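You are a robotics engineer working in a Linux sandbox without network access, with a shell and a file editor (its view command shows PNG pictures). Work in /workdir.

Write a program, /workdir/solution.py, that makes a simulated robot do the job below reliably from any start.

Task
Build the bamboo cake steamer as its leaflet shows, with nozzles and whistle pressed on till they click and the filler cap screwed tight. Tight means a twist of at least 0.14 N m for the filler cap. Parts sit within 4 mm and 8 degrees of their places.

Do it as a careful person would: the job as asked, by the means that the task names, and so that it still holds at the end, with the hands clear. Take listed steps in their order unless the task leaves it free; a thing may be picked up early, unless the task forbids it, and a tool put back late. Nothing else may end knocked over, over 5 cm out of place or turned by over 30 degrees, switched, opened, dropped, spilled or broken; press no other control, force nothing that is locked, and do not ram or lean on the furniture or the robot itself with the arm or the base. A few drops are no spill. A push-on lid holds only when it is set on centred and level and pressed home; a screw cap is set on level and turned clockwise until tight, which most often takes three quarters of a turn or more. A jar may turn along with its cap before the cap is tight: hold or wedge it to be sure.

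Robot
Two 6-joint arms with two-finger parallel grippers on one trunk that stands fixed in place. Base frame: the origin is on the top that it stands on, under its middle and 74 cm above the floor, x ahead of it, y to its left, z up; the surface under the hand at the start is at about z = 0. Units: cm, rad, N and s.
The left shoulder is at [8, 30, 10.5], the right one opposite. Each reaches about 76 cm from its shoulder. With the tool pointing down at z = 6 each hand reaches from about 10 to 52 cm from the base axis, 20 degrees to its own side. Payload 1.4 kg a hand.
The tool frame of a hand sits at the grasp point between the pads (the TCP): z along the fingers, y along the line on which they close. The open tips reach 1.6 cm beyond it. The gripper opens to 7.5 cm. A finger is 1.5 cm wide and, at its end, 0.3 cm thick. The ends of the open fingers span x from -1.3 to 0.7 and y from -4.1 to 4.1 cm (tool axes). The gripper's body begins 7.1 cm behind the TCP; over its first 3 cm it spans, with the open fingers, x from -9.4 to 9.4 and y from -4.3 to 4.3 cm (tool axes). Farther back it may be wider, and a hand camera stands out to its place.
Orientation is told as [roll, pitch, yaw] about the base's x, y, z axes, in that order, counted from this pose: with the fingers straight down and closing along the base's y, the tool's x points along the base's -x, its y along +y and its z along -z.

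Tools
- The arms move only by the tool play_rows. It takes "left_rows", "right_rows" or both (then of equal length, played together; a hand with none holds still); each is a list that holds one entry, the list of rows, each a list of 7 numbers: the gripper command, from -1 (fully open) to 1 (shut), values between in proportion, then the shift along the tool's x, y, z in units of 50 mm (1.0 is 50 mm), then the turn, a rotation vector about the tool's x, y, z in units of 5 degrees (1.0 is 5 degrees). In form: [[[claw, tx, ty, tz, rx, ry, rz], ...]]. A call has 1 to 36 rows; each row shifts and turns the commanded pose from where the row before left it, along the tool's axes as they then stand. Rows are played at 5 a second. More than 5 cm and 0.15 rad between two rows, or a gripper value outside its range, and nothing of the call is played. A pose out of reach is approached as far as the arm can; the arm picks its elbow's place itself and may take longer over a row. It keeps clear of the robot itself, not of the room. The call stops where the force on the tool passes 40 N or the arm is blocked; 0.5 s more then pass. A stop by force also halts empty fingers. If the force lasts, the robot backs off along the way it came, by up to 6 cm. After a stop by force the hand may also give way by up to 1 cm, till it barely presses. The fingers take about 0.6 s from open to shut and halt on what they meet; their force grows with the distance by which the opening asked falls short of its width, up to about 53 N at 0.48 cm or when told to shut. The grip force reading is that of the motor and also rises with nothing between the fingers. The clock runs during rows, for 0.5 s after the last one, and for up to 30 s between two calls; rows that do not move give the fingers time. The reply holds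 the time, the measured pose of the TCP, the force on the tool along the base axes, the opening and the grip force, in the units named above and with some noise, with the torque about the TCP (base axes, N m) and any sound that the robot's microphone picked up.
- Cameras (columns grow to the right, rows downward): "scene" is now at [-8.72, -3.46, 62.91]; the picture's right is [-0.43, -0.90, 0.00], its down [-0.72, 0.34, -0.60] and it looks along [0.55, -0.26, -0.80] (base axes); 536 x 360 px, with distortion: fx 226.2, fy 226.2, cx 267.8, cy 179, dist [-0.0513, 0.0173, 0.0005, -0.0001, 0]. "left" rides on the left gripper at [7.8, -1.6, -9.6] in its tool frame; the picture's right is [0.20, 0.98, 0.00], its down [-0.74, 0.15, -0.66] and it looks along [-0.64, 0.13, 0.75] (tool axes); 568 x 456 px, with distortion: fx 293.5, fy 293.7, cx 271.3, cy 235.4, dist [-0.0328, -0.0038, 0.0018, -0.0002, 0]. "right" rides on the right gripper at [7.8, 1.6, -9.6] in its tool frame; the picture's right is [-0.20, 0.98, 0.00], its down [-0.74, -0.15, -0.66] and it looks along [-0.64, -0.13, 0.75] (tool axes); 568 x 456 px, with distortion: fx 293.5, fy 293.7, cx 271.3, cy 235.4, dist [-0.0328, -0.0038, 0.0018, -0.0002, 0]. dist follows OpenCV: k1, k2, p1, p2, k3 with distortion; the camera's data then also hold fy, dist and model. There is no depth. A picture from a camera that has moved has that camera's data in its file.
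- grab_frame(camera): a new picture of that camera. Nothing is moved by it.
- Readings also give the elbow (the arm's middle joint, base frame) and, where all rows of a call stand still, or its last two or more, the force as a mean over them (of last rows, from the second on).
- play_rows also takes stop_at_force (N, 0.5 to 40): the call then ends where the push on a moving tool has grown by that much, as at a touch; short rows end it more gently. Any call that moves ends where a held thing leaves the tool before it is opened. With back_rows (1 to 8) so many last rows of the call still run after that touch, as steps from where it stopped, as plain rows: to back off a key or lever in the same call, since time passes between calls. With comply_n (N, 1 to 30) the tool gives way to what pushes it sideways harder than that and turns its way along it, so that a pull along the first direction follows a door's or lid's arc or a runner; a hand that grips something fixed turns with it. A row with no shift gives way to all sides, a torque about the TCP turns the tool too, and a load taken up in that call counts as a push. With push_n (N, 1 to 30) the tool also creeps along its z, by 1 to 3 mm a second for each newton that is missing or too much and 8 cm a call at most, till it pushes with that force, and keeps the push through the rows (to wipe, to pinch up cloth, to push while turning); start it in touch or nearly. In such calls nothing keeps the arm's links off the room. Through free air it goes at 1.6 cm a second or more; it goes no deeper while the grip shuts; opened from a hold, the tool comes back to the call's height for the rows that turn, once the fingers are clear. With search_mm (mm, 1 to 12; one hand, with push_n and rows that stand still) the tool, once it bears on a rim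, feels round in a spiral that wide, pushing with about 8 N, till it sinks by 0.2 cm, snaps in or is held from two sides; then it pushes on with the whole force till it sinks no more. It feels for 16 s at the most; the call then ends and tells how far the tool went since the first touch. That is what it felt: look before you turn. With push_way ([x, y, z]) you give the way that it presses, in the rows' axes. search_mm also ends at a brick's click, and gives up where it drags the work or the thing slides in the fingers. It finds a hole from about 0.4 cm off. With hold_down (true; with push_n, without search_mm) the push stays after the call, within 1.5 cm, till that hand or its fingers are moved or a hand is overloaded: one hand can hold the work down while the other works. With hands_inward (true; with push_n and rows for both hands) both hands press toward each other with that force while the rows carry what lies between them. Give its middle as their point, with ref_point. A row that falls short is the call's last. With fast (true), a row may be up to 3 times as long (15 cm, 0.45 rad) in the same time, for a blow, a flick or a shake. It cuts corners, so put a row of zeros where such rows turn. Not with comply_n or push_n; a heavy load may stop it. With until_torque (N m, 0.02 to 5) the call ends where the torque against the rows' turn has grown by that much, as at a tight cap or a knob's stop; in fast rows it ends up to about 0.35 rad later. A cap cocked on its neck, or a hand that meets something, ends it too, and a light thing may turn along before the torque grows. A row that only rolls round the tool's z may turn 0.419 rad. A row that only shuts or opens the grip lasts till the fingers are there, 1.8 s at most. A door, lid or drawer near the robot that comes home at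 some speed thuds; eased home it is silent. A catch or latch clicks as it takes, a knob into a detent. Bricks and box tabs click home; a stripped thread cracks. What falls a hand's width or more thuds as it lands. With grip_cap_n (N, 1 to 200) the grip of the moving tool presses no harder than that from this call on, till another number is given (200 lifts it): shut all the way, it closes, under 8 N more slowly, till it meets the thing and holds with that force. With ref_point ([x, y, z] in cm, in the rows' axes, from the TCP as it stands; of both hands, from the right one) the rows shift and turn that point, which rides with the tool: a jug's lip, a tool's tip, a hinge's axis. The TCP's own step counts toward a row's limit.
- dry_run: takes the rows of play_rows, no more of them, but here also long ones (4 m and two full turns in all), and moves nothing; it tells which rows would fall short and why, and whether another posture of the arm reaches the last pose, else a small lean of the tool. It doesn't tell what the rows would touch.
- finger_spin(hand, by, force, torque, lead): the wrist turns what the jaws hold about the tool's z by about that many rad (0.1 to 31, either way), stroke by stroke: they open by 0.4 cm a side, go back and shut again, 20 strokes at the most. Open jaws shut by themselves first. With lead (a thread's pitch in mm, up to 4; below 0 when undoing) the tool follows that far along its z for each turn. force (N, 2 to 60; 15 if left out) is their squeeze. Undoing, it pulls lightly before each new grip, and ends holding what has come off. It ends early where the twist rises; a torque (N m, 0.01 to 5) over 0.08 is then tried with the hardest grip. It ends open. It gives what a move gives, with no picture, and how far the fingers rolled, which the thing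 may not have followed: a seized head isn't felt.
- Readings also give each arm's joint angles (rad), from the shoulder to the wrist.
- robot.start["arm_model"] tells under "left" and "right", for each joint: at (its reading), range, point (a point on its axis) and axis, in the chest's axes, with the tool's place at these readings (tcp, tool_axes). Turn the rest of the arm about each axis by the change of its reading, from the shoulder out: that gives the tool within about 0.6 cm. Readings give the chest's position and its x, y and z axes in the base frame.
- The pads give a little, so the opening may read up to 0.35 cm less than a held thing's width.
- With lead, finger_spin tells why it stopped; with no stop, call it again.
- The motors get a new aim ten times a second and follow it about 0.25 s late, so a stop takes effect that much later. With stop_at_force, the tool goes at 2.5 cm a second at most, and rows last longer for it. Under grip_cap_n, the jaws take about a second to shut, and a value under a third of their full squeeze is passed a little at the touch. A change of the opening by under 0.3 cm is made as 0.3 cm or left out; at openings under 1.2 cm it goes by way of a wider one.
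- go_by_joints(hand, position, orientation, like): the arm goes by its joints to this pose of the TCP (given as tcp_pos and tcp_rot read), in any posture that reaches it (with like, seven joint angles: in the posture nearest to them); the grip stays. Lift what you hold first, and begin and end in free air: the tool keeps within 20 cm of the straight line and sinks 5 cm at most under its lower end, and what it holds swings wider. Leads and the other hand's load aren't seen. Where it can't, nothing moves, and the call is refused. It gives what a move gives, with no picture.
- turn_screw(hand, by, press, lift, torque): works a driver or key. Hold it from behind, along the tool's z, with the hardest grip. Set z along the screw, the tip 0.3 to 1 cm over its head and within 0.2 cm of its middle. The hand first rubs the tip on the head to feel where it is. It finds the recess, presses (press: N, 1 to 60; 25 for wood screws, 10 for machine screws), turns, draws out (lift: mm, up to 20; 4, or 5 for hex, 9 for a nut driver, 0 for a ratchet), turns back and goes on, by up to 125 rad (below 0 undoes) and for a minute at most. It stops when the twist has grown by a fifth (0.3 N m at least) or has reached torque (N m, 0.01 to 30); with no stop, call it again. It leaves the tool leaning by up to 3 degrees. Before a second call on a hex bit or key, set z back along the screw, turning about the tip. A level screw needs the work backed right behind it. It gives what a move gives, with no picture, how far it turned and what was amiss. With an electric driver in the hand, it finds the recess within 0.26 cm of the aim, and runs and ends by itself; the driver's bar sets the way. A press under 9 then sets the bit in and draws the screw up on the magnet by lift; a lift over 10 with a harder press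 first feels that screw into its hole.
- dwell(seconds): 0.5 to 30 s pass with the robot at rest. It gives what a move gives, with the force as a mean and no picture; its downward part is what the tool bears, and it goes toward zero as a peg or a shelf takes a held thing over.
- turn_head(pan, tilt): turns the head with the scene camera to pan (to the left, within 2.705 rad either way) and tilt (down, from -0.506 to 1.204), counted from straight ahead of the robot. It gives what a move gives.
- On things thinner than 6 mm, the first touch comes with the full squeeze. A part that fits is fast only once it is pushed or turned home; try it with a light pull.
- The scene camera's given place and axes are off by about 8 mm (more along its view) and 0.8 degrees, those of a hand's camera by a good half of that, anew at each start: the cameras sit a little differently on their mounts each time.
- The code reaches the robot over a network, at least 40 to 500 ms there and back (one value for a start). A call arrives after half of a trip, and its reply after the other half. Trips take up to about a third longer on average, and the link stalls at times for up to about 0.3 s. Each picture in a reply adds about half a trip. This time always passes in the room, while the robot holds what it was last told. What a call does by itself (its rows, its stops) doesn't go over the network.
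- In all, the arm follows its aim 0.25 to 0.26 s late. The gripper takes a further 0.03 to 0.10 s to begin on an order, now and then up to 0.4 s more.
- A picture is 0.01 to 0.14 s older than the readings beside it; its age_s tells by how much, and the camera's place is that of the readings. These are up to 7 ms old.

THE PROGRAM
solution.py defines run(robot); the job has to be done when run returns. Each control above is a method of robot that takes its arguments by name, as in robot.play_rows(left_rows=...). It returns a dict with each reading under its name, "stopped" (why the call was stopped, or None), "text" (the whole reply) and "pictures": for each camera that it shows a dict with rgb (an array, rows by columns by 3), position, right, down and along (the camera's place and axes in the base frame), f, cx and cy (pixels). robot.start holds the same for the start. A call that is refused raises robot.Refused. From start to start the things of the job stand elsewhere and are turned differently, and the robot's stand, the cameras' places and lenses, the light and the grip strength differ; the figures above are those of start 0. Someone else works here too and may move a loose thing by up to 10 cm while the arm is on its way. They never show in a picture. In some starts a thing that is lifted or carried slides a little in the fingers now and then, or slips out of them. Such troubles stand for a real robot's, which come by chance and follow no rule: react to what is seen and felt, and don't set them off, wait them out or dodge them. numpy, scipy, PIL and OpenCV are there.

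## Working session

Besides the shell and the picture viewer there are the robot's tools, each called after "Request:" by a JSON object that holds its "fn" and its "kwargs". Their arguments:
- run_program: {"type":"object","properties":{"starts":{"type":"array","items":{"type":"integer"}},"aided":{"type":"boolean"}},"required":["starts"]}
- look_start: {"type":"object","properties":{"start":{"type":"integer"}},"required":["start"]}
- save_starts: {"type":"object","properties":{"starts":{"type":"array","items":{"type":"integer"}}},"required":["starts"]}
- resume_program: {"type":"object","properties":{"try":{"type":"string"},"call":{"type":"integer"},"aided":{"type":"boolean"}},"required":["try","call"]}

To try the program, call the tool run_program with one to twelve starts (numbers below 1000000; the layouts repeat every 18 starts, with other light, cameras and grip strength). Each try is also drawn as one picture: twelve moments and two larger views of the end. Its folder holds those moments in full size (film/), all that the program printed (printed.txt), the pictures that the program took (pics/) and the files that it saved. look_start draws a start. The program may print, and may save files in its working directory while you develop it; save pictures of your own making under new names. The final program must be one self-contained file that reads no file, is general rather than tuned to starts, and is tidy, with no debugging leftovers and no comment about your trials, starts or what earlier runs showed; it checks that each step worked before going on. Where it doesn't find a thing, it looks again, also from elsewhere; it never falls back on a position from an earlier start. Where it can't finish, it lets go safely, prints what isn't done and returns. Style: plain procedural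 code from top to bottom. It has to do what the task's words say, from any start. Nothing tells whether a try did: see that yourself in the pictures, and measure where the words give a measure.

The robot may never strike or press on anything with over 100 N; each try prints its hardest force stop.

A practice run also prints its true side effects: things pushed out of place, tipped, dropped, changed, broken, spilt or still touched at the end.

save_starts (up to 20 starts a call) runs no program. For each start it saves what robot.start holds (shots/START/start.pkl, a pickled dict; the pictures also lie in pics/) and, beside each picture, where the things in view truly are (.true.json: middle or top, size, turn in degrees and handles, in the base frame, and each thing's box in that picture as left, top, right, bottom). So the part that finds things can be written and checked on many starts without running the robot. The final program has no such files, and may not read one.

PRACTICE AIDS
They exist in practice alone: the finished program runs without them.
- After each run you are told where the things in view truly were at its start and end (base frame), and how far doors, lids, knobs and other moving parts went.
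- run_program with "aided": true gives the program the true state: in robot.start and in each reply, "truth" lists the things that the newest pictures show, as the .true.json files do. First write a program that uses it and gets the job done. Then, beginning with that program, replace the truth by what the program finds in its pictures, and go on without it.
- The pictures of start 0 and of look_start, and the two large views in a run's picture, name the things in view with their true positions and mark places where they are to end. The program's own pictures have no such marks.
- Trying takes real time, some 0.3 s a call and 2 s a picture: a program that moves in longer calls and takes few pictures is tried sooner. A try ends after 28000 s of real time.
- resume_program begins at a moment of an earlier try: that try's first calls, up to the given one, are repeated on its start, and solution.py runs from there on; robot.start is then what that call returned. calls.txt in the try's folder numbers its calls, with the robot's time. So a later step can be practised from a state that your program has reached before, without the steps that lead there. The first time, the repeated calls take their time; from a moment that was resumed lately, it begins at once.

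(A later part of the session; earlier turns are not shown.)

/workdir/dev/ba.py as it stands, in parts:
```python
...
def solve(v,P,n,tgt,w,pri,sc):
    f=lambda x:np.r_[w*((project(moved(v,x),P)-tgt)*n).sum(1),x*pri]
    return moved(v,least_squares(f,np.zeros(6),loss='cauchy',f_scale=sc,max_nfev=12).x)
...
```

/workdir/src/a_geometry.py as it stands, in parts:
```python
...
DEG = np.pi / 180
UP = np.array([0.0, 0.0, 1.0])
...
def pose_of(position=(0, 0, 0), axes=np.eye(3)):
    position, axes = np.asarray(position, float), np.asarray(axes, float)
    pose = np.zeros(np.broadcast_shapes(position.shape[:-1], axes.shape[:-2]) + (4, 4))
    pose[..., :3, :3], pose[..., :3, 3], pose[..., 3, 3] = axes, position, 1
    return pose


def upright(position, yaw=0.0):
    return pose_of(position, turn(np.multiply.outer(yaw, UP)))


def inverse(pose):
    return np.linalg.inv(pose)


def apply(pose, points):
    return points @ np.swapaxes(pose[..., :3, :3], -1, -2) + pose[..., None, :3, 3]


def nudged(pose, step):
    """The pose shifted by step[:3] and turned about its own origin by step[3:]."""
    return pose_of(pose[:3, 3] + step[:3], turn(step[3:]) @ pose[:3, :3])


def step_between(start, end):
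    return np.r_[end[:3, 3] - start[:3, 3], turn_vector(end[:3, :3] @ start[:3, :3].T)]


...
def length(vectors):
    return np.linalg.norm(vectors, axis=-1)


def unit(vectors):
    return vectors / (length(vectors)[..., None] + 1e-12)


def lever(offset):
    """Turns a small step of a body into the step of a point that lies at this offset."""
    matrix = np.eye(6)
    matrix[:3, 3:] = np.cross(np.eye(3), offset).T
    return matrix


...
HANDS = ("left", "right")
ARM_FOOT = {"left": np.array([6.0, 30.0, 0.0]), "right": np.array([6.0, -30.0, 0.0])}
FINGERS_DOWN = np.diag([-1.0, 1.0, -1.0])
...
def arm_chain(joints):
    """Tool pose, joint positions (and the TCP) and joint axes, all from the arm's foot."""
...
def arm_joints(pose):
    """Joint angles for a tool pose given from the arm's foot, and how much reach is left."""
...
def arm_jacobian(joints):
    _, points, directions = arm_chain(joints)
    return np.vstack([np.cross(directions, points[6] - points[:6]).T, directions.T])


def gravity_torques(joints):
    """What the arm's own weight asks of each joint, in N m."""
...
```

View /workdir/v/a.png

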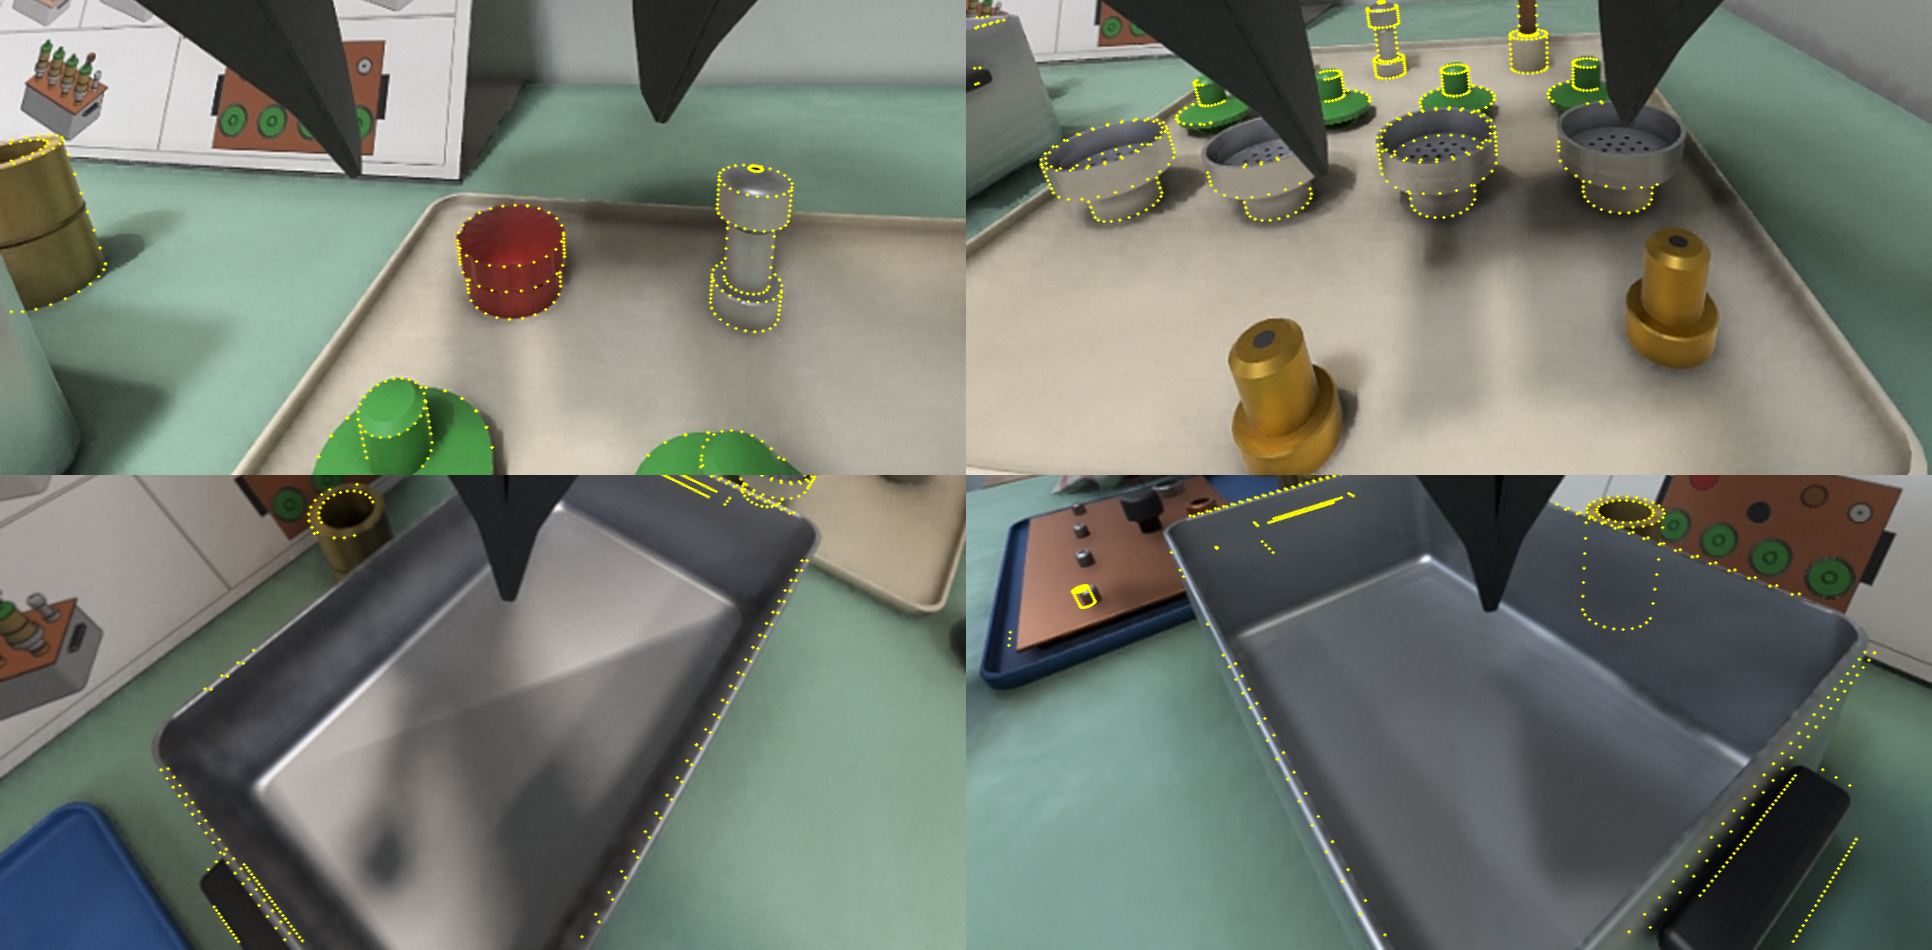

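```bash
cd /workdir
cat > src/b_shapes.py <<'E'
# ---------------------------------------------------------------- shapes
# A shape is made of turned pieces, convex blocks and straight edges. Its origin is at its foot.


def turned(profile, at=(0, 0, 0), marks=()):
    """A piece turned from a profile of (radius, height); marks are more rings to be seen on it."""
    profile = np.array(profile, float)
    rings = np.array([ring for ring in [*profile, *marks] if ring[0] > 0])
    return Record(profile=profile, at=np.array(at, float), rings=rings,
                  radius=profile[:, 0].max(), height=profile[:, 1].max())


def block(corners):
    """A convex piece, as the planes that bound it."""
    return np.unique(ConvexHull(corners).equations.round(4), axis=0)


def box(*spans):
    return block(list(itertools.product(*spans)))


def straight_edges(segments, spacing):
    """Points along the segments, each followed by its direction."""
    rows = [np.zeros((0, 6))]
    for start, end in np.array(segments, float):
        count = int(length(end - start) / spacing) + 2
        points = start + (end - start) * np.linspace(0.1, 0.9, count)[:, None]
        rows.append(np.c_[points, np.tile(unit(end - start), (count, 1))])
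    return np.vstack(rows)


def rectangle(x, y, z):
    corners = [(x, y, z), (-x, y, z), (-x, -y, z), (x, -y, z)]
    return list(zip(corners, corners[1:] + corners[:1]))


def shape(pieces=(), blocks=(), segments=(), spacing=0.6):
    edges = straight_edges(segments, spacing)
    return Record(pieces=pieces, blocks=blocks, edges=edges,
                  radius=max([piece.radius for piece in pieces] + list(length(edges[:, :2]))),
                  height=max([piece.height + piece.at[2] for piece in pieces] + list(edges[:, 2])))


def fingers_shape(opening):
    """Both fingers and the gripper's body, in the tool's frame."""
    tip, knuckle, root = (0.67, 0.24, 1.48), (0.74, 0.67, -1.29), (0.64, 2.31, -4.91)
    toe, heel, spine = (0.6, 0, 1.62), (-0.69, -0.06, 1.33), (-6.62, 0.28, -5.5)
    blade = [tip, knuckle, toe, heel, (0.74, 0, -1.29), (-3, 0, -1.29)]
    wedge = [knuckle, root, spine, (0.74, 0, -1.29), (-3, 0, -1.29), (0.7, 0, -7), (0.7, 2.5, -7), (-7, 2.5, -7)]
    lines = [(tip, knuckle), (knuckle, root), ((0.67, 0.05, 1.5), (0.67, 0.2, 1.5))]
    if opening > 5:
        lines += [(toe, heel), (heel, spine)]
    blocks, segments = [box((-9.4, 1.0), (-4.3, 4.3), (-12, -6.3))], []
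    for side in (-1, 1):
        blocks += [block((np.array(piece) + (0, opening / 2, 0)) * (1, side, 1)) for piece in (blade, wedge)]
        segments += list((np.array(lines) + (0, opening / 2, 0)) * (1, side, 1))
    return shape(blocks=blocks, segments=segments, spacing=0.3)


BOILER_SIZE = (12.5, 7.5, 8.0)
DECK_SIZE = (12.7, 7.7, 1.02)
DECK_SEAT = 7.2
TRAY_FLOOR = 0.4
KNOB_AT = (0.0, 1.2, DECK_SIZE[2])
NECK_AT = (-8.52, 4.0, DECK_SIZE[2])
HOLDER_AT = (5.02, 4.81, DECK_SIZE[2])
WHISTLE_AT = (10.02, 4.2, DECK_SIZE[2])
STUBS_AT = [(x, -3.61, DECK_SIZE[2]) for x in (-9.92, -3.31, 3.31, 9.92)]
HANDLE_EDGES = [((13.9, -3, 5.95), (13.9, 3, 5.95)), ((12.52, -3, 6.55), (12.52, 3, 6.55)),
                ((12.7, -2.95, 6.3), (13.7, -2.95, 6.3)), ((12.7, 2.95, 6.3), (13.7, 2.95, 6.3))]

SHAPES = {
    "boiler": shape(
        blocks=[box((-12.4, 12.4), (-7.4, 7.4), (0, 7.98))],
        segments=rectangle(12.42, 7.42, 8.0) + HANDLE_EDGES + list(np.array(HANDLE_EDGES) * (-1, 1, 1))),
    "deck": shape(
        pieces=[turned([(0, 0), (0.41, 0), (0.41, 1.09), (0, 1.09)], at, [(0.18, 1.09)]) for at in STUBS_AT] + [
            turned([(0, 0), (0.33, 0), (0.33, 0.92), (0, 0.92)], WHISTLE_AT),
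            turned([(0, 0), (1.29, 0), (1.29, 1.08), (0, 1.08)], NECK_AT, [(1.03, 1.08)]),
            turned([(0.66, 0), (1.01, 0), (1.01, 2.85), (0.66, 2.85)], HOLDER_AT),
            turned([(0, 0), (0.75, 0), (0.75, 1.4), (1.35, 1.4), (1.35, 3.03), (0, 3.2)], KNOB_AT)],
        blocks=[box((-12.7, 12.7), (-7.7, 7.7), (0.8, 1.0))],
        segments=rectangle(*DECK_SIZE)),
    "cap": shape([turned([(0, 0), (1.73, 0), (1.73, 1.29), (1.92, 1.29), (1.92, 2.28), (0, 2.3)])]),
    "whistle": shape([turned([(0, 0), (1.06, 0), (1.06, 1.15), (0.69, 1.15), (0.69, 3.7), (1.03, 3.7),
                              (1.03, 4.85), (0, 5.24)], marks=[(0.18, 5.24)])]),
    "nozzle": shape([turned([(0, 0), (1.17, 0), (1.17, 1.1), (0.79, 1.1), (0.79, 2.96), (0.61, 3.2), (0, 3.2)],
                            marks=[(0.22, 3.2)])]),
    "rod": shape([turned([(0, 0), (0.58, 0), (0.58, 7.02), (1.33, 7.02), (1.33, 8.03), (0, 8.2)])]),
    "cup": shape([turned([(0, 0), (1.35, 0), (1.35, 1.78), (2.35, 1.78), (2.35, 3.1), (2.19, 3.1),
                          (2.19, 1.9), (0, 1.9)])]),
    "tube": shape([turned([(1.42, 0), (1.94, 0), (1.94, 6.19), (1.42, 6.19)])]),
    "stopper": shape([turned([(0, 0), (1.1, 0), (1.1, 1.05), (2.1, 1.07), (0.74, 1.59), (0.74, 2.88), (0, 3.1)])]),
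}


def outline(form, eye):
    """Where a shape may show edges to an eye: points, each followed by the edge's direction."""
    rows = [form.edges]
    for piece in form.pieces:
        for radius, height in piece.rings:
            angle = np.linspace(0, 2 * np.pi, int(10 + 14 * radius), endpoint=False)
            cos, sin, zero = np.cos(angle), np.sin(angle), 0 * angle
            rows.append(np.c_[piece.at + np.c_[radius * cos, radius * sin, zero + height], -sin, cos, zero])
        way = eye - piece.at
        for (radius, low), (other, high) in zip(piece.profile, piece.profile[1:]):
            if radius == other and high - low > 0.4:
                heights = low + (high - low) * np.linspace(0.12, 0.88, 3 + int(2 * (high - low)))
                for side in (-1, 1):
                    angle = np.arctan2(way[1], way[0]) + side * np.arccos(min(1, radius / (length(way[:2]) + 1e-6)))
                    foot = piece.at + (radius + 0.005) * np.array([np.cos(angle), np.sin(angle), 0])
                    rows.append(np.c_[foot + np.outer(heights, UP), np.tile(UP, (len(heights), 1))])
    return np.vstack(rows)


def behind_piece(piece, points, rays):
    """Which of the rays from these points run into a turned piece."""
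    start = piece.profile
    widen, rise = (np.roll(start, -1, 0) - start).T
    rise = np.where(abs(rise) < 0.002, 0.002, rise)
    radius = start[:, 0] + widen / rise * (points[:, 2:] - start[:, 1])
    growth = widen / rise * rays[:, 2:]
    a = np.sum(rays[:, :2] ** 2, 1)[:, None] - growth**2 + 1e-12
    b = np.sum(points[:, :2] * rays[:, :2], 1)[:, None] - radius * growth
    square = b * b - a * (np.sum(points[:, :2] ** 2, 1)[:, None] - radius**2)
    hit = np.zeros(len(points), bool)
    for sign in (-1, 1):
        far = (sign * np.sqrt(np.maximum(square, 0)) - b) / a
        share = (points[:, 2:] + far * rays[:, 2:] - start[:, 1]) / rise
        hit |= np.any((square > 0) & (far > 0.04) & (share >= 0) & (share <= 1), axis=1)
    return hit


def behind_block(planes, points, rays):
    gap, rate = points @ planes[:, :3].T + planes[:, 3], rays @ planes[:, :3].T + 1e-9
    enter = np.where(rate < 0, -gap / rate, 0.04).max(1)
    leave = np.where(rate > 0, -gap / rate, np.inf).min(1)
    return leave > enter


def hidden_by(form, pose, points, eye):
    """Which points a shape at this pose hides from the eye."""
    points, eye = apply(inverse(pose), points), apply(inverse(pose), eye)
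    rays = unit(eye - points)
    hit = np.zeros(len(points), bool)
    for planes in form.blocks:
        hit |= behind_block(planes, points, rays) & behind_block(planes, eye + 0 * points, -rays)
    for piece in form.pieces:
        middle = piece.at + UP * piece.height / 2
        near = length(np.cross(middle - points, rays)) < np.hypot(piece.radius, piece.height / 2)
        near &= np.sum((middle - eye) * rays, 1) < 0
        if near.any():
            hit[near] |= behind_piece(piece, points[near] - piece.at, rays[near])
    return hit


def gap_to(form, pose, points):
    """How far each point is from a shape at this pose."""
    points = apply(inverse(pose), points)
    gaps = [np.max(points @ planes[:, :3].T + planes[:, 3], axis=-1) for planes in form.blocks]
    for piece in form.pieces:
        local = points - piece.at
        gaps.append(np.maximum(length(local[..., :2]) - piece.radius,
                               abs(local[..., 2] - piece.height / 2) - piece.height / 2))
    return np.min(gaps, axis=0)


E
cat > src/c_estimate.py <<'E'
# ---------------------------------------------------------------- where everything is
# One Kalman filter holds the poses of the parts together with the errors of the arms and of
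# the cameras' mounts. Each is a body: a pose in the frame of its parent (None is the bench).

PLAY = np.array([0.06] * 3 + [0.17 * DEG] * 3)
JOINT_ERRORS = [0.03] * 6 + [0.004, 0.004, 0.02, 0.02]


def doubt(across, height, lean, yaw):
    return np.array([across, across, height, lean * DEG, lean * DEG, yaw * DEG])


def add_body(job, kind, parent, pose, spread):
    first = len(job.covariance)
    body = Record(kind=kind, parent=parent, pose=pose, slot=slice(first, first + len(spread)),
                  slope=np.eye(6), errors=None, seat=None, lost=False, misses=0)
    job.covariance = np.pad(job.covariance, (0, len(spread)))
    job.bodies.append(body)
    add_doubt(job, body, spread)
    return body


def add_doubt(job, body, spread):
    job.covariance[body.slot, body.slot] += np.diag(np.square(spread))


def locate(job, body):
    """A body's pose on the bench, and how that pose follows the filter's state."""
    if body is None:
        return np.eye(4), np.zeros((6, len(job.covariance)))
    base, slope = locate(job, body.parent)
    pose = base @ body.pose
    slope = lever(pose[:3, 3] - base[:3, 3]) @ slope
    slope[:, body.slot] += np.kron(np.eye(2), base[:3, :3]) @ body.slope
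    return pose, slope


def where(body):
    return np.eye(4) if body is None else where(body.parent) @ body.pose


def put(job, body, parent, pose, spread):
    """Forgets all about a body and takes it to be at this pose on the bench, riding on parent."""
    body.parent, body.pose = parent, inverse(where(parent)) @ pose
    body.lost, body.misses = False, 0
    job.covariance[body.slot, :] = job.covariance[:, body.slot] = 0
    add_doubt(job, body, spread)


def correct(job, slope, offset, noise):
    """Takes in a measured offset from the predicted pose."""
    shared = job.covariance @ slope.T
    gain = shared @ np.linalg.inv(slope @ shared + noise)
    job.covariance -= gain @ shared.T
    job.covariance = (job.covariance + job.covariance.T) / 2
    change = gain @ offset
    for body in job.bodies:
        if body.errors is None:
            body.pose = nudged(body.pose, change[body.slot])
        else:
            body.errors = body.errors + change[body.slot]
    for arm in job.arms.values():
        set_wrist(arm)


def error_basis(joints):
    """How the joints' offsets and their sag under the arm's weight add to the angles read."""
    return np.hstack([np.eye(6), np.diag(gravity_torques(joints))[:, 1:5]])


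def set_wrist(arm):
    basis = error_basis(arm.joints)
    joints = arm.joints + basis @ arm.wrist.errors
    arm.wrist.pose, arm.wrist.slope = arm_chain(joints)[0], arm_jacobian(joints) @ basis


def take_reading(job, arm, reading):
    """Moves an arm to a new reading; its play is forgotten the more, the farther it went."""
    joints = arm_joints(pose_of(-ARM_FOOT[arm.hand]) @ reading)[0]
    kept = np.exp(-length(joints - arm.joints) / 0.5)
    arm.reading, arm.joints = reading, joints
    arm.tool.pose = nudged(np.eye(4), kept * step_between(np.eye(4), arm.tool.pose))
    job.covariance[arm.tool.slot, :] *= kept
    job.covariance[:, arm.tool.slot] *= kept
    add_doubt(job, arm.tool, PLAY * np.sqrt(1 - kept**2))
    set_wrist(arm)


def reading_for(arm, pose):
    """What the arm reads when its tool truly is at this pose."""
    joints = arm_joints(inverse(arm.foot.pose) @ pose @ inverse(arm.tool.pose))[0]
    joints = joints - error_basis(joints) @ arm.wrist.errors
    return pose_of(ARM_FOOT[arm.hand]) @ arm_chain(joints)[0]


def tool_reading(reply, hand):
    axes = Rotation.from_euler("xyz", reply[hand + "_tcp_rot"]).as_matrix() @ FINGERS_DOWN
    return pose_of(reply[hand + "_tcp_pos"], axes)


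def camera_reading(picture):
    axes = np.transpose([picture["right"], picture["down"], picture["along"]])
    return pose_of(picture["position"], Rotation.from_matrix(axes).as_matrix())


def new_job(robot):
    start = robot.start
    job = Record(robot=robot, covariance=np.zeros((0, 0)), bodies=[], arms={}, parts=[], cameras={})
    for hand in HANDS:
        reading = tool_reading(start, hand)
        arm = job.arms[hand] = Record(hand=hand, command=reading, joints=np.zeros(6), claw=-1.0, held=None,
                                      opening=start[hand + "_opening"], force=np.zeros(3))
        arm.foot = add_body(job, "foot", None, pose_of(ARM_FOOT[hand]), doubt(0.8, 0.7, 0.8, 0.01))
        arm.wrist = add_body(job, "wrist", arm.foot, np.eye(4), JOINT_ERRORS)
        arm.wrist.errors = np.zeros(len(JOINT_ERRORS))
        arm.tool = add_body(job, "tool", arm.wrist, np.eye(4), PLAY)
        arm.mount = inverse(reading) @ camera_reading(start["pictures"][hand])
        job.cameras[hand] = add_body(job, "camera", arm.tool, arm.mount, doubt(0.45, 0.45, 0.5, 0.5))
        take_reading(job, arm, reading)
    job.head = add_body(job, "head", None, camera_reading(start["pictures"]["scene"]), np.zeros(6))
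    job.cameras["scene"] = add_body(job, "camera", job.head, np.eye(4), doubt(0.6, 1.0, 0.7, 0.7))
    return job


E
cat > src/d_vision.py <<'E'
# ---------------------------------------------------------------- fitting shapes to pictures

SEEN = 0.42


def make_view(job, name, picture):
    """A picture with its lens, and the direction of the edge at each pixel (as a doubled angle)."""
    if name in HANDS:
        arm = job.arms[name]
        take_reading(job, arm, camera_reading(picture) @ inverse(arm.mount))
    else:
        job.head.pose = camera_reading(picture)
    image = cv2.GaussianBlur(np.asarray(picture["rgb"], np.float32), (0, 0), 0.6)
    even = cv2.GaussianBlur(20 * np.sqrt(image + 8), (0, 0), 1.1 if name in HANDS else 0.5)
    across, down = cv2.Sobel(even, -1, 1, 0) / 8, cv2.Sobel(even, -1, 0, 1) / 8
    xx, yy, xy = np.sum(across**2, 2), np.sum(down**2, 2), np.sum(across * down, 2)
    lens = np.array([[picture["f"], 0, picture["cx"]], [0, picture.get("fy", picture["f"]), picture["cy"]], [0, 0, 1]])
    return Record(name=name, camera=job.cameras[name], image=image, lens=lens,
                  distortion=np.array(picture.get("dist", np.zeros(5)), float),
                  grain=np.dstack([xx - yy, 2 * xy]) / (xx + yy + 8)[..., None])


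def project(view, points):
    camera = where(view.camera)
    local = (points - camera[:3, 3]) @ camera[:3, :3]
    x, y = np.moveaxis(np.clip(local[..., :2] / np.maximum(local[..., 2:], 0.01), -2, 2), -1, 0)
    k1, k2, p1, p2, k3 = view.distortion
    square = np.minimum(x * x + y * y, 2.5)
    scale = 1 + square * (k1 + square * (k2 + square * k3))
    bent = np.stack([x * scale + 2 * p1 * x * y + p2 * (square + 2 * x * x),
                     y * scale + 2 * p2 * x * y + p1 * (square + 2 * y * y)], -1)
    return bent * np.diag(view.lens)[:2] + view.lens[:2, 2]


def in_picture(view, pixels):
    return np.all((pixels > 3) & (pixels < np.array(view.image.shape[1::-1]) - 4), axis=-1)


def sample(image, pixels):
    """An image's values at a table (rows by columns by 2) of pixels."""
    return np.concatenate([cv2.remap(image, chunk.astype(np.float32), None, cv2.INTER_LINEAR)
                           for chunk in np.array_split(pixels, len(pixels) // 8000 + 1)])


def edge_pixels(view, pose, edges):
    """The pixels of a shape's edges and the edges' normals there."""
    pixels = project(view, apply(pose, edges[:, :3]))
    along = unit(project(view, apply(pose, edges[:, :3] + 0.02 * edges[:, 3:])) - pixels)
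    return pixels, along[..., ::-1] * (-1, 1)


def agreement(grain, pixels, normals):
    """From -1 to 1: how well the picture's edges at these pixels run as the normals ask."""
    found = sample(grain, pixels)
    x, y = normals[..., 0], normals[..., 1]
    return found[..., 0] * (x * x - y * y) + found[..., 1] * 2 * x * y


def nearest_edges(view, pixels, normals, reach):
    """How far along each normal the nearest clear edge lies, and a weight for it."""
    steps = np.arange(-reach - 1, reach + 1.01, 0.5)
    line = pixels[:, None] + normals[:, None] * steps[:, None]
    colours = sum(sample(view.image, line + side * normals[:, None, ::-1] * (1, -1)) for side in (-1, 0, 1)) / 3
    change, steps = length(colours[:, 2:] - colours[:, :-2]), steps[2:-2]
    before, here, after = change[:, :-2], change[:, 1:-1], change[:, 2:]
    merit = np.where((here >= before) & (here > after), np.minimum(here, 14) * np.exp(-(steps / reach) ** 2), 0)
    best = np.arange(len(pixels)), merit.argmax(1)
    peak = 0.25 * (before - after)[best] / np.minimum((before - 2 * here + after)[best], -1e-6)
    offsets = steps[best[1]] + np.clip(peak, -0.25, 0.25)
    weights = np.clip(agreement(view.grain, (pixels + normals * offsets[:, None])[None], normals)[0], 0, 1) ** 2
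    return offsets, weights * (merit[best] > 0)


def pixel_flow(view, pose, edges):
    """How each edge point's pixel moves with a small step of the pose (points by 2 by 6)."""
    pixels = project(view, apply(pose, edges[:, :3]))
    moved = [project(view, apply(nudged(pose, 1e-4 * step), edges[:, :3])) for step in np.eye(6)]
    return (np.stack(moved, -1) - pixels[..., None]) / 1e-4


def coarse_fit(view, pose, edges, covariance):
    """The step, of all that the covariance allows, with which the edges match the picture best."""
    edges = edges[::len(edges) // 120 + 1]
    pixels, normals = edge_pixels(view, pose, edges)
    root = np.linalg.cholesky(covariance)
    flow = pixel_flow(view, pose, edges) @ root
    squares, ways = np.linalg.eigh(np.einsum("nij,nik->jk", flow, flow) / len(edges))
    sizes, pitch = np.sqrt(np.maximum(squares, 1e-9)), 1.5
    while np.prod(2 * (3.3 * sizes // pitch) + 1) > 15000:
        pitch *= 1.1
    lines = [np.arange(-(3.3 * size // pitch), 3.3 * size // pitch + 1) * pitch / size for size in sizes]
    trials = np.stack(np.meshgrid(*lines), -1).reshape(-1, 6) @ ways.T
    trials = trials[length(trials) < 3.8]
    grain = view.grain if pitch < 2.5 else cv2.GaussianBlur(view.grain, (0, 0), pitch / 2)
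    moved = pixels + (trials @ flow.reshape(-1, 6).T).reshape(len(trials), -1, 2)
    merit = agreement(grain, moved, normals).mean(1) * (1 - 0.015 * np.sum(trials**2, 1))
    return root @ trials[merit.argmax()], pitch


def fine_fit(view, pose, edges, covariance, step, reach):
    """Refines a step by the nearest edges. Gives the step, and what the picture alone says of it."""
    for reach in (reach, 0.7 * reach, 2.5, 2, 2):
        trial = nudged(pose, step)
        pixels, normals = edge_pixels(view, trial, edges)
        offsets, weights = nearest_edges(view, pixels, normals, max(reach, 2))
        slope = np.einsum("ni,nij->nj", normals, pixel_flow(view, trial, edges))
        wanted = offsets + slope @ step
        for _ in range(3):
            trust = weights / (1 + ((wanted - slope @ step) / (0.4 * reach)) ** 2)
            knowledge, pull = slope.T @ (slope * trust[:, None]), slope.T @ (wanted * trust)
            step = np.linalg.solve(knowledge + np.linalg.inv(covariance), pull)
    noise = np.linalg.inv(knowledge + np.diag([0.01] * 3 + [1.0] * 3))
    return step, noise @ pull, noise


def arm_rods(arm):
    """Rough rods round an arm, as (start, end, radius)."""
    points = apply(arm.foot.pose, arm_chain(arm.joints + arm.wrist.errors[:6])[1])
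    hand = apply(where(arm.tool), np.array([[-4.4, 0, -7], [0, 0, 0], [8, 0, -10]]))
    return [(points[0], points[1], 5.5), (points[1], points[2], 5), (points[2], points[3], 6.5),
            (points[3], hand[0], 6.5), (hand[0], hand[1], 2 + arm.opening / 2), (points[4], hand[2], 2.5)]


def behind_arms(job, points, eye):
    hit = np.zeros(points.shape[:-1], bool)
    rays = unit(eye - points)
    for arm in job.arms.values():
        for start, end, radius in arm_rods(arm):
            for ball in np.linspace(start, end, int(length(end - start) / 3) + 2):
                along = np.sum((ball - points) * rays, -1)
                hit |= (along > 0) & (np.sum((ball - points) ** 2, -1) - along**2 < radius**2)
    return hit


def unhidden(job, view, points, but=None):
    """Which points are in the picture with no part of the job or of the robot before them."""
    eye = where(view.camera)[:3, 3]
    clear = in_picture(view, project(view, points))
    screens = [(SHAPES[part.kind], where(part)) for part in job.parts if not part.lost and part is not but]
    if view.name in HANDS:
        arm = job.arms[view.name]
        screens.append((fingers_shape(arm.opening), where(arm.tool)))
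    else:
        clear &= ~behind_arms(job, points, eye)
    for form, pose in screens:
        if clear.any():
            clear[clear] = ~hidden_by(form, pose, points[clear], eye)
    return clear


def facing_edges(view, form, pose):
    eye = apply(inverse(pose), where(view.camera)[:3, 3])[0]
    edges = outline(form, eye)
    return edges[~hidden_by(form, np.eye(4), edges[:, :3], eye)]


def visible_edges(job, view, part, pose):
    """The edges that a part at this pose shows in the view, and their share of its outline."""
    edges = facing_edges(view, SHAPES[part.kind], pose)
    clear = unhidden(job, view, apply(pose, edges[:, :3]), but=part)
    return edges[clear], clear.mean()


def seen_from(job, view, body):
    """A body's pose, and how that pose as seen by the view's camera follows the filter's state."""
    (pose, slope), (camera, camera_slope) = locate(job, body), locate(job, view.camera)
    return pose, slope - lever(pose[:3, 3] - camera[:3, 3]) @ camera_slope


def model_noise(view, pose, middle, size):
    """The error that is left in a fit however many edge points it has."""
    way = apply(pose, middle)[0] - where(view.camera)[:3, 3]
    pixel = length(way) / view.lens[0, 0]
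    blur = 0.012 + 0.25 * pixel
    noise = np.diag([blur**2] * 3 + [(1.5 * blur / size) ** 2] * 3)
    noise[:3, :3] += np.outer(way, way) * (0.7 * blur / size) ** 2
    to_origin = lever(-pose[:3, :3] @ middle)
    return to_origin @ noise @ to_origin.T


def match(view, pose, edges):
    pixels, normals = edge_pixels(view, pose, edges)
    return agreement(view.grain, pixels[None], normals).mean()


def measure(job, view, part):
    """Fits a part near where it is thought to be. None where too little of it can be seen."""
    form = SHAPES[part.kind]
    pose, slope = seen_from(job, view, part)
    edges, share = visible_edges(job, view, part, pose)
    if len(edges) < 35 or share < 0.3:
        return None
    expected = slope @ job.covariance @ slope.T
    allowed = expected + np.diag(doubt(0.1, 0.1, 1.5 / form.radius, 1.5 / form.radius) ** 2)
    step, pitch = coarse_fit(view, pose, edges, allowed)
    edges, share = visible_edges(job, view, part, nudged(pose, step))
    if len(edges) < 30:
        return None
    step, offset, noise = fine_fit(view, pose, edges, allowed, step, 2 * pitch)
    noise = noise + model_noise(view, pose, UP * form.height / 2, min(form.radius, 7))
    return Record(part=part, slope=slope, offset=offset, noise=noise, share=share, pose=nudged(pose, step),
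                  score=match(view, nudged(pose, step), edges),
                  surprise=offset @ np.linalg.solve(expected + noise, offset))


def measure_fingers(job, view):
    """Finds how a hand's camera sits on its mount from the fingers in its picture."""
    arm = job.arms[view.name]
    pose, slope = seen_from(job, view, arm.tool)
    edges = fingers_shape(arm.opening).edges
    allowed = slope @ job.covariance @ slope.T + np.diag(doubt(0.05, 0.05, 0.3, 0.3) ** 2)
    step, pitch = coarse_fit(view, pose, edges, allowed)
    step, offset, noise = fine_fit(view, pose, edges, allowed, step, 2 * pitch)
    found = match(view, nudged(pose, step), edges) > 0.7
    if found:
        correct(job, slope, offset, noise + np.diag(doubt(0.05, 0.05, 0.8, 0.8) ** 2))
    return found


E
cat > dev/lib.py <<'E'
import glob as _g, pickle, sys, time, json
for _f in sorted(_g.glob('/workdir/src/*.py')): exec(compile(open(_f).read(),_f,'exec'))
np.set_printoptions(precision=2, suppress=True, linewidth=200)
KIND={'steamer boiler':'boiler','steam deck':'deck','sieve cup':'cup','bamboo tube':'tube','tube stopper':'stopper','push rod':'rod','steam nozzle':'nozzle','filler cap':'cap','steam whistle':'whistle'}
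def old_shots(run):
    L=pickle.load(open(f'/workdir/runs/{run}/log.pkl','rb')); out=[]
    for r in L:
        if r['tag']!='shot': last=r
        else:
            for h,p in r['pictures'].items(): out.append((h,p,last,r.get('truth')))
    return L[0],out
def overlay(job,view,sc=1.5,extra=()):
    im=cv2.resize(np.clip(view.image[...,::-1],0,255).astype(np.uint8),None,fx=sc,fy=sc,interpolation=cv2.INTER_CUBIC)
    pts=list(extra)
    for p in job.parts:
        if not p.lost:
            e,_=visible_edges(job,view,p,where(p)); pts.append((project(view,apply(where(p),e[:,:3])),(0,255,255)))
    for u,col in pts:
        for x in u: cv2.circle(im,tuple(np.round(((x+.5)*sc-.5)*8).astype(int).tolist()),5,col,-1,cv2.LINE_AA,3)
    return im[::-1,::-1].copy() if view.name in HANDS else im
def sheet(ims,cols,out='/workdir/v/a.png'):
    H=max(i.shape[0] for i in ims);W=max(i.shape[1] for i in ims)
    ims=[np.pad(i,((0,H-i.shape[0]),(0,W-i.shape[1]),(0,0))) for i in ims]
    while len(ims)%cols: ims.append(np.zeros_like(ims[0]))
    cv2.imwrite(out,np.vstack([np.hstack(ims[i:i+cols]) for i in range(0,len(ims),cols)]))
def true_parts(job,T,spread):
    T=[t for t in T if t['name'] in KIND and KIND[t['name']] not in('cap','whistle')]
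    L=[(KIND[t['name']],upright([*t['centre'][:2],t['foot_top_z'][0]],t['yaw']*DEG)) for t in T]
    for k,p in list(L):
        if k=='rod': L+=[('cap',pose_of((0,18,0))@p),('whistle',pose_of((0,10,0))@p)]
    for k,p in L: job.parts.append(add_body(job,k,None,p,spread))
E
cat > dev/t5.py <<'E'
from lib import *
# colour statistics from the head pictures with true poses
stats={}
for i in range(18):
    st=pickle.load(open(f'../shots/{i}/start.pkl','rb')); job=new_job(Record(start=st))
    true_parts(job,json.load(open(f'../shots/{i}/pics/000_scene.true.json'))['things'],doubt(.04,.02,.05,.4))
    t=time.process_time()
    f=[measure_fingers(job,make_view(job,h,st['pictures'][h])) for h in HANDS]
    v=make_view(job,'scene',st['pictures']['scene']); sc={}
    for p in sorted(job.parts,key=lambda p:p.kind not in('stopper','cap')):
        m=measure(job,v,p)
        if m:
            sc.setdefault(p.kind,[]).append(round(float(m.score),2))
            if m.score>.3: correct(job,m.slope,m.offset,m.noise)
    if i<6: print(i,f,'%.1f'%(time.process_time()-t),step_between(np.eye(4),v.camera.pose)*[1,1,1,57,57,57],{k:min(x) for k,x in sc.items()})
    L=np.log(v.image+4); ch=np.dstack([L[...,0]-L[...,1],L[...,2]-L[...,1],L[...,1]])
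    ref=np.median(sample(ch,project(v,np.array([[(x,y,0) for x in range(2,16,2) for y in range(-18,19,2)]],float)))[0],0); stats.setdefault('ref',[]).append(ref)
    PT={'stopper':[(0,0,3.1),(-1.4,0,1.4)],'cap':[(0,0,2.32)],'nozzle':[(-.85,0,1.9),(-1.2,0,.9)],'tube':[(-2,0,2),(-2,0,4.5)],'rod':[(0,0,8.22),(-.6,0,5)],'cup':[(0,0,2),(1,0,2)],'whistle':[(-.5,0,5.2),(-1.05,0,4.5)],'deck':[(x,y,1.03) for x in(-6,6) for y in(-6,-1)],'boiler':[(x,y,8) for x in(-6,0,6) for y in(-4,4)]}
    for p in job.parts:
        T=where(p) if p.kind in('deck','boiler') else upright(where(p)[:3,3],np.arctan2(where(p)[1,3],where(p)[0,3]+9))
        for k,P in [(p.kind,PT[p.kind])]+([('cream',[(-5,-4,0),(-5,4,0)])] if p.kind=='whistle' else [('blue',[(x,11,0) for x in(-7,0,7)])] if p.kind=='deck' else []):
            P=apply(T,np.array(P,float)); P=P[unhidden(job,v,P,p)]
            if len(P): stats.setdefault(k,[]).extend(sample(ch,project(v,P)[None])[0]-ref)
for k,x in stats.items(): print(k,len(x),np.percentile(x,[3,20,50,80,97],axis=0).T.round(2).tolist() if 0 else ' '.join(str(a) for a in np.percentile(x,[3,20,50,80,97],axis=0).T))
E
cd dev; python3 t5.py
```

```text
0 [np.True_, np.True_] 0.8 [-0.45  0.2  -1.19 -0.67  0.36 -0.12] {'stopper': 0.56, 'cap': 0.74, 'boiler': 0.87, 'deck': 0.69, 'tube': 0.69, 'cup': 0.63, 'rod': 0.54, 'nozzle': 0.44, 'whistle': 0.38}
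1 [np.True_, np.True_] 0.7 [-0.51  0.46  0.44 -0.1  -0.19  0.07] {'stopper': 0.56, 'cap': 0.81, 'boiler': 0.87, 'deck': 0.58, 'cup': 0.61, 'tube': 0.52, 'rod': 0.52, 'nozzle': 0.6, 'whistle': 0.35}
2 [np.True_, np.True_] 0.6 [-0.06  0.11  2.27  0.45  0.87  0.34] {'stopper': 0.6, 'cap': 0.8, 'boiler': 0.82, 'deck': 0.55, 'cup': 0.6, 'tube': 0.75, 'rod': 0.51, 'nozzle': 0.58, 'whistle': 0.45}
3 [np.True_, np.True_] 0.5 [-0.12 -0.41  0.74  0.4  -0.41  0.05] {'stopper': 0.63, 'cap': 0.83, 'boiler': 0.84, 'cup': 0.68, 'tube': 0.75, 'rod': 0.5, 'nozzle': 0.57, 'whistle': 0.48}
4 [np.True_, np.True_] 0.5 [ 0.61  0.58  0.17 -0.36 -0.28  0.79] {'stopper': 0.61, 'cap': 0.83, 'boiler': 0.8, 'cup': 0.6, 'tube': 0.7, 'nozzle': 0.61, 'whistle': 0.4}
5 [np.True_, np.True_] 0.5 [-0.05  0.07 -1.77 -0.29  0.36 -0.19] {'stopper': 0.56, 'cap': 0.82, 'boiler': 0.86, 'deck': 0.62, 'cup': 0.6, 'tube': 0.74, 'rod': 0.53, 'nozzle': 0.6, 'whistle': 0.34}
ref 18 [-0.22 -0.21 -0.2  -0.17 -0.14] [-0.12 -0.11 -0.09 -0.09 -0.06] [5.02 5.08 5.17 5.23 5.25]
boiler 108 [0.14 0.16 0.17 0.19 0.2 ] [0.09 0.11 0.13 0.16 0.18] [-0.99 -0.71 -0.45 -0.21  0.15]
deck 27 [0.66 0.67 0.68 0.7  0.71] [-0.41 -0.37 -0.35 -0.33 -0.31] [-1.12 -0.94 -0.88 -0.78 -0.55]
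blue 24 [-0.32 -0.29 -0.27 -0.21 -0.19] [0.52 0.54 0.56 0.57 0.59] [-1.15 -0.91 -0.68 -0.61 -0.55]
tube 75 [0.27 0.28 0.3  0.32 0.33] [-0.45 -0.4  -0.35 -0.3  -0.24] [-1.11 -0.72 -0.58 -0.46 -0.37]
stopper 144 [-0.43 -0.38 -0.34 -0.27 -0.14] [-0.57 -0.54 -0.5  -0.45 -0.35] [-0.52 -0.3  -0.24 -0.18 -0.13]
cup 126 [0.16 0.17 0.17 0.18 0.19] [0.1  0.11 0.12 0.13 0.13] [-0.67 -0.59 -0.49 -0.37 -0.1 ]
rod 16 [0.4  0.46 0.49 0.52 0.53] [-0.32 -0.29 -0.27 -0.23 -0.21] [-1.26 -1.08 -0.93 -0.62 -0.53]
nozzle 34 [0.29 0.42 0.48 0.51 0.55] [-1.07 -0.96 -0.81 -0.66 -0.55] [-0.82 -0.7  -0.57 -0.49 -0.36]
cap 18 [1.26 1.28 1.3  1.31 1.34] [-0.05 -0.04 -0.03 -0.03 -0.02] [-1.21 -1.17 -1.14 -1.1  -1.08]
whistle 35 [0.17 0.17 0.18 0.2  0.22] [-0.01  0.01  0.03  0.09  0.1 ] [-0.3  -0.23 -0.18 -0.14 -0.09]
cream 31 [0.21 0.22 0.23 0.23 0.25] [-0.03 -0.01 -0.01 -0.01 -0.  ] [-0.04  0.    0.03  0.07  0.09]
```

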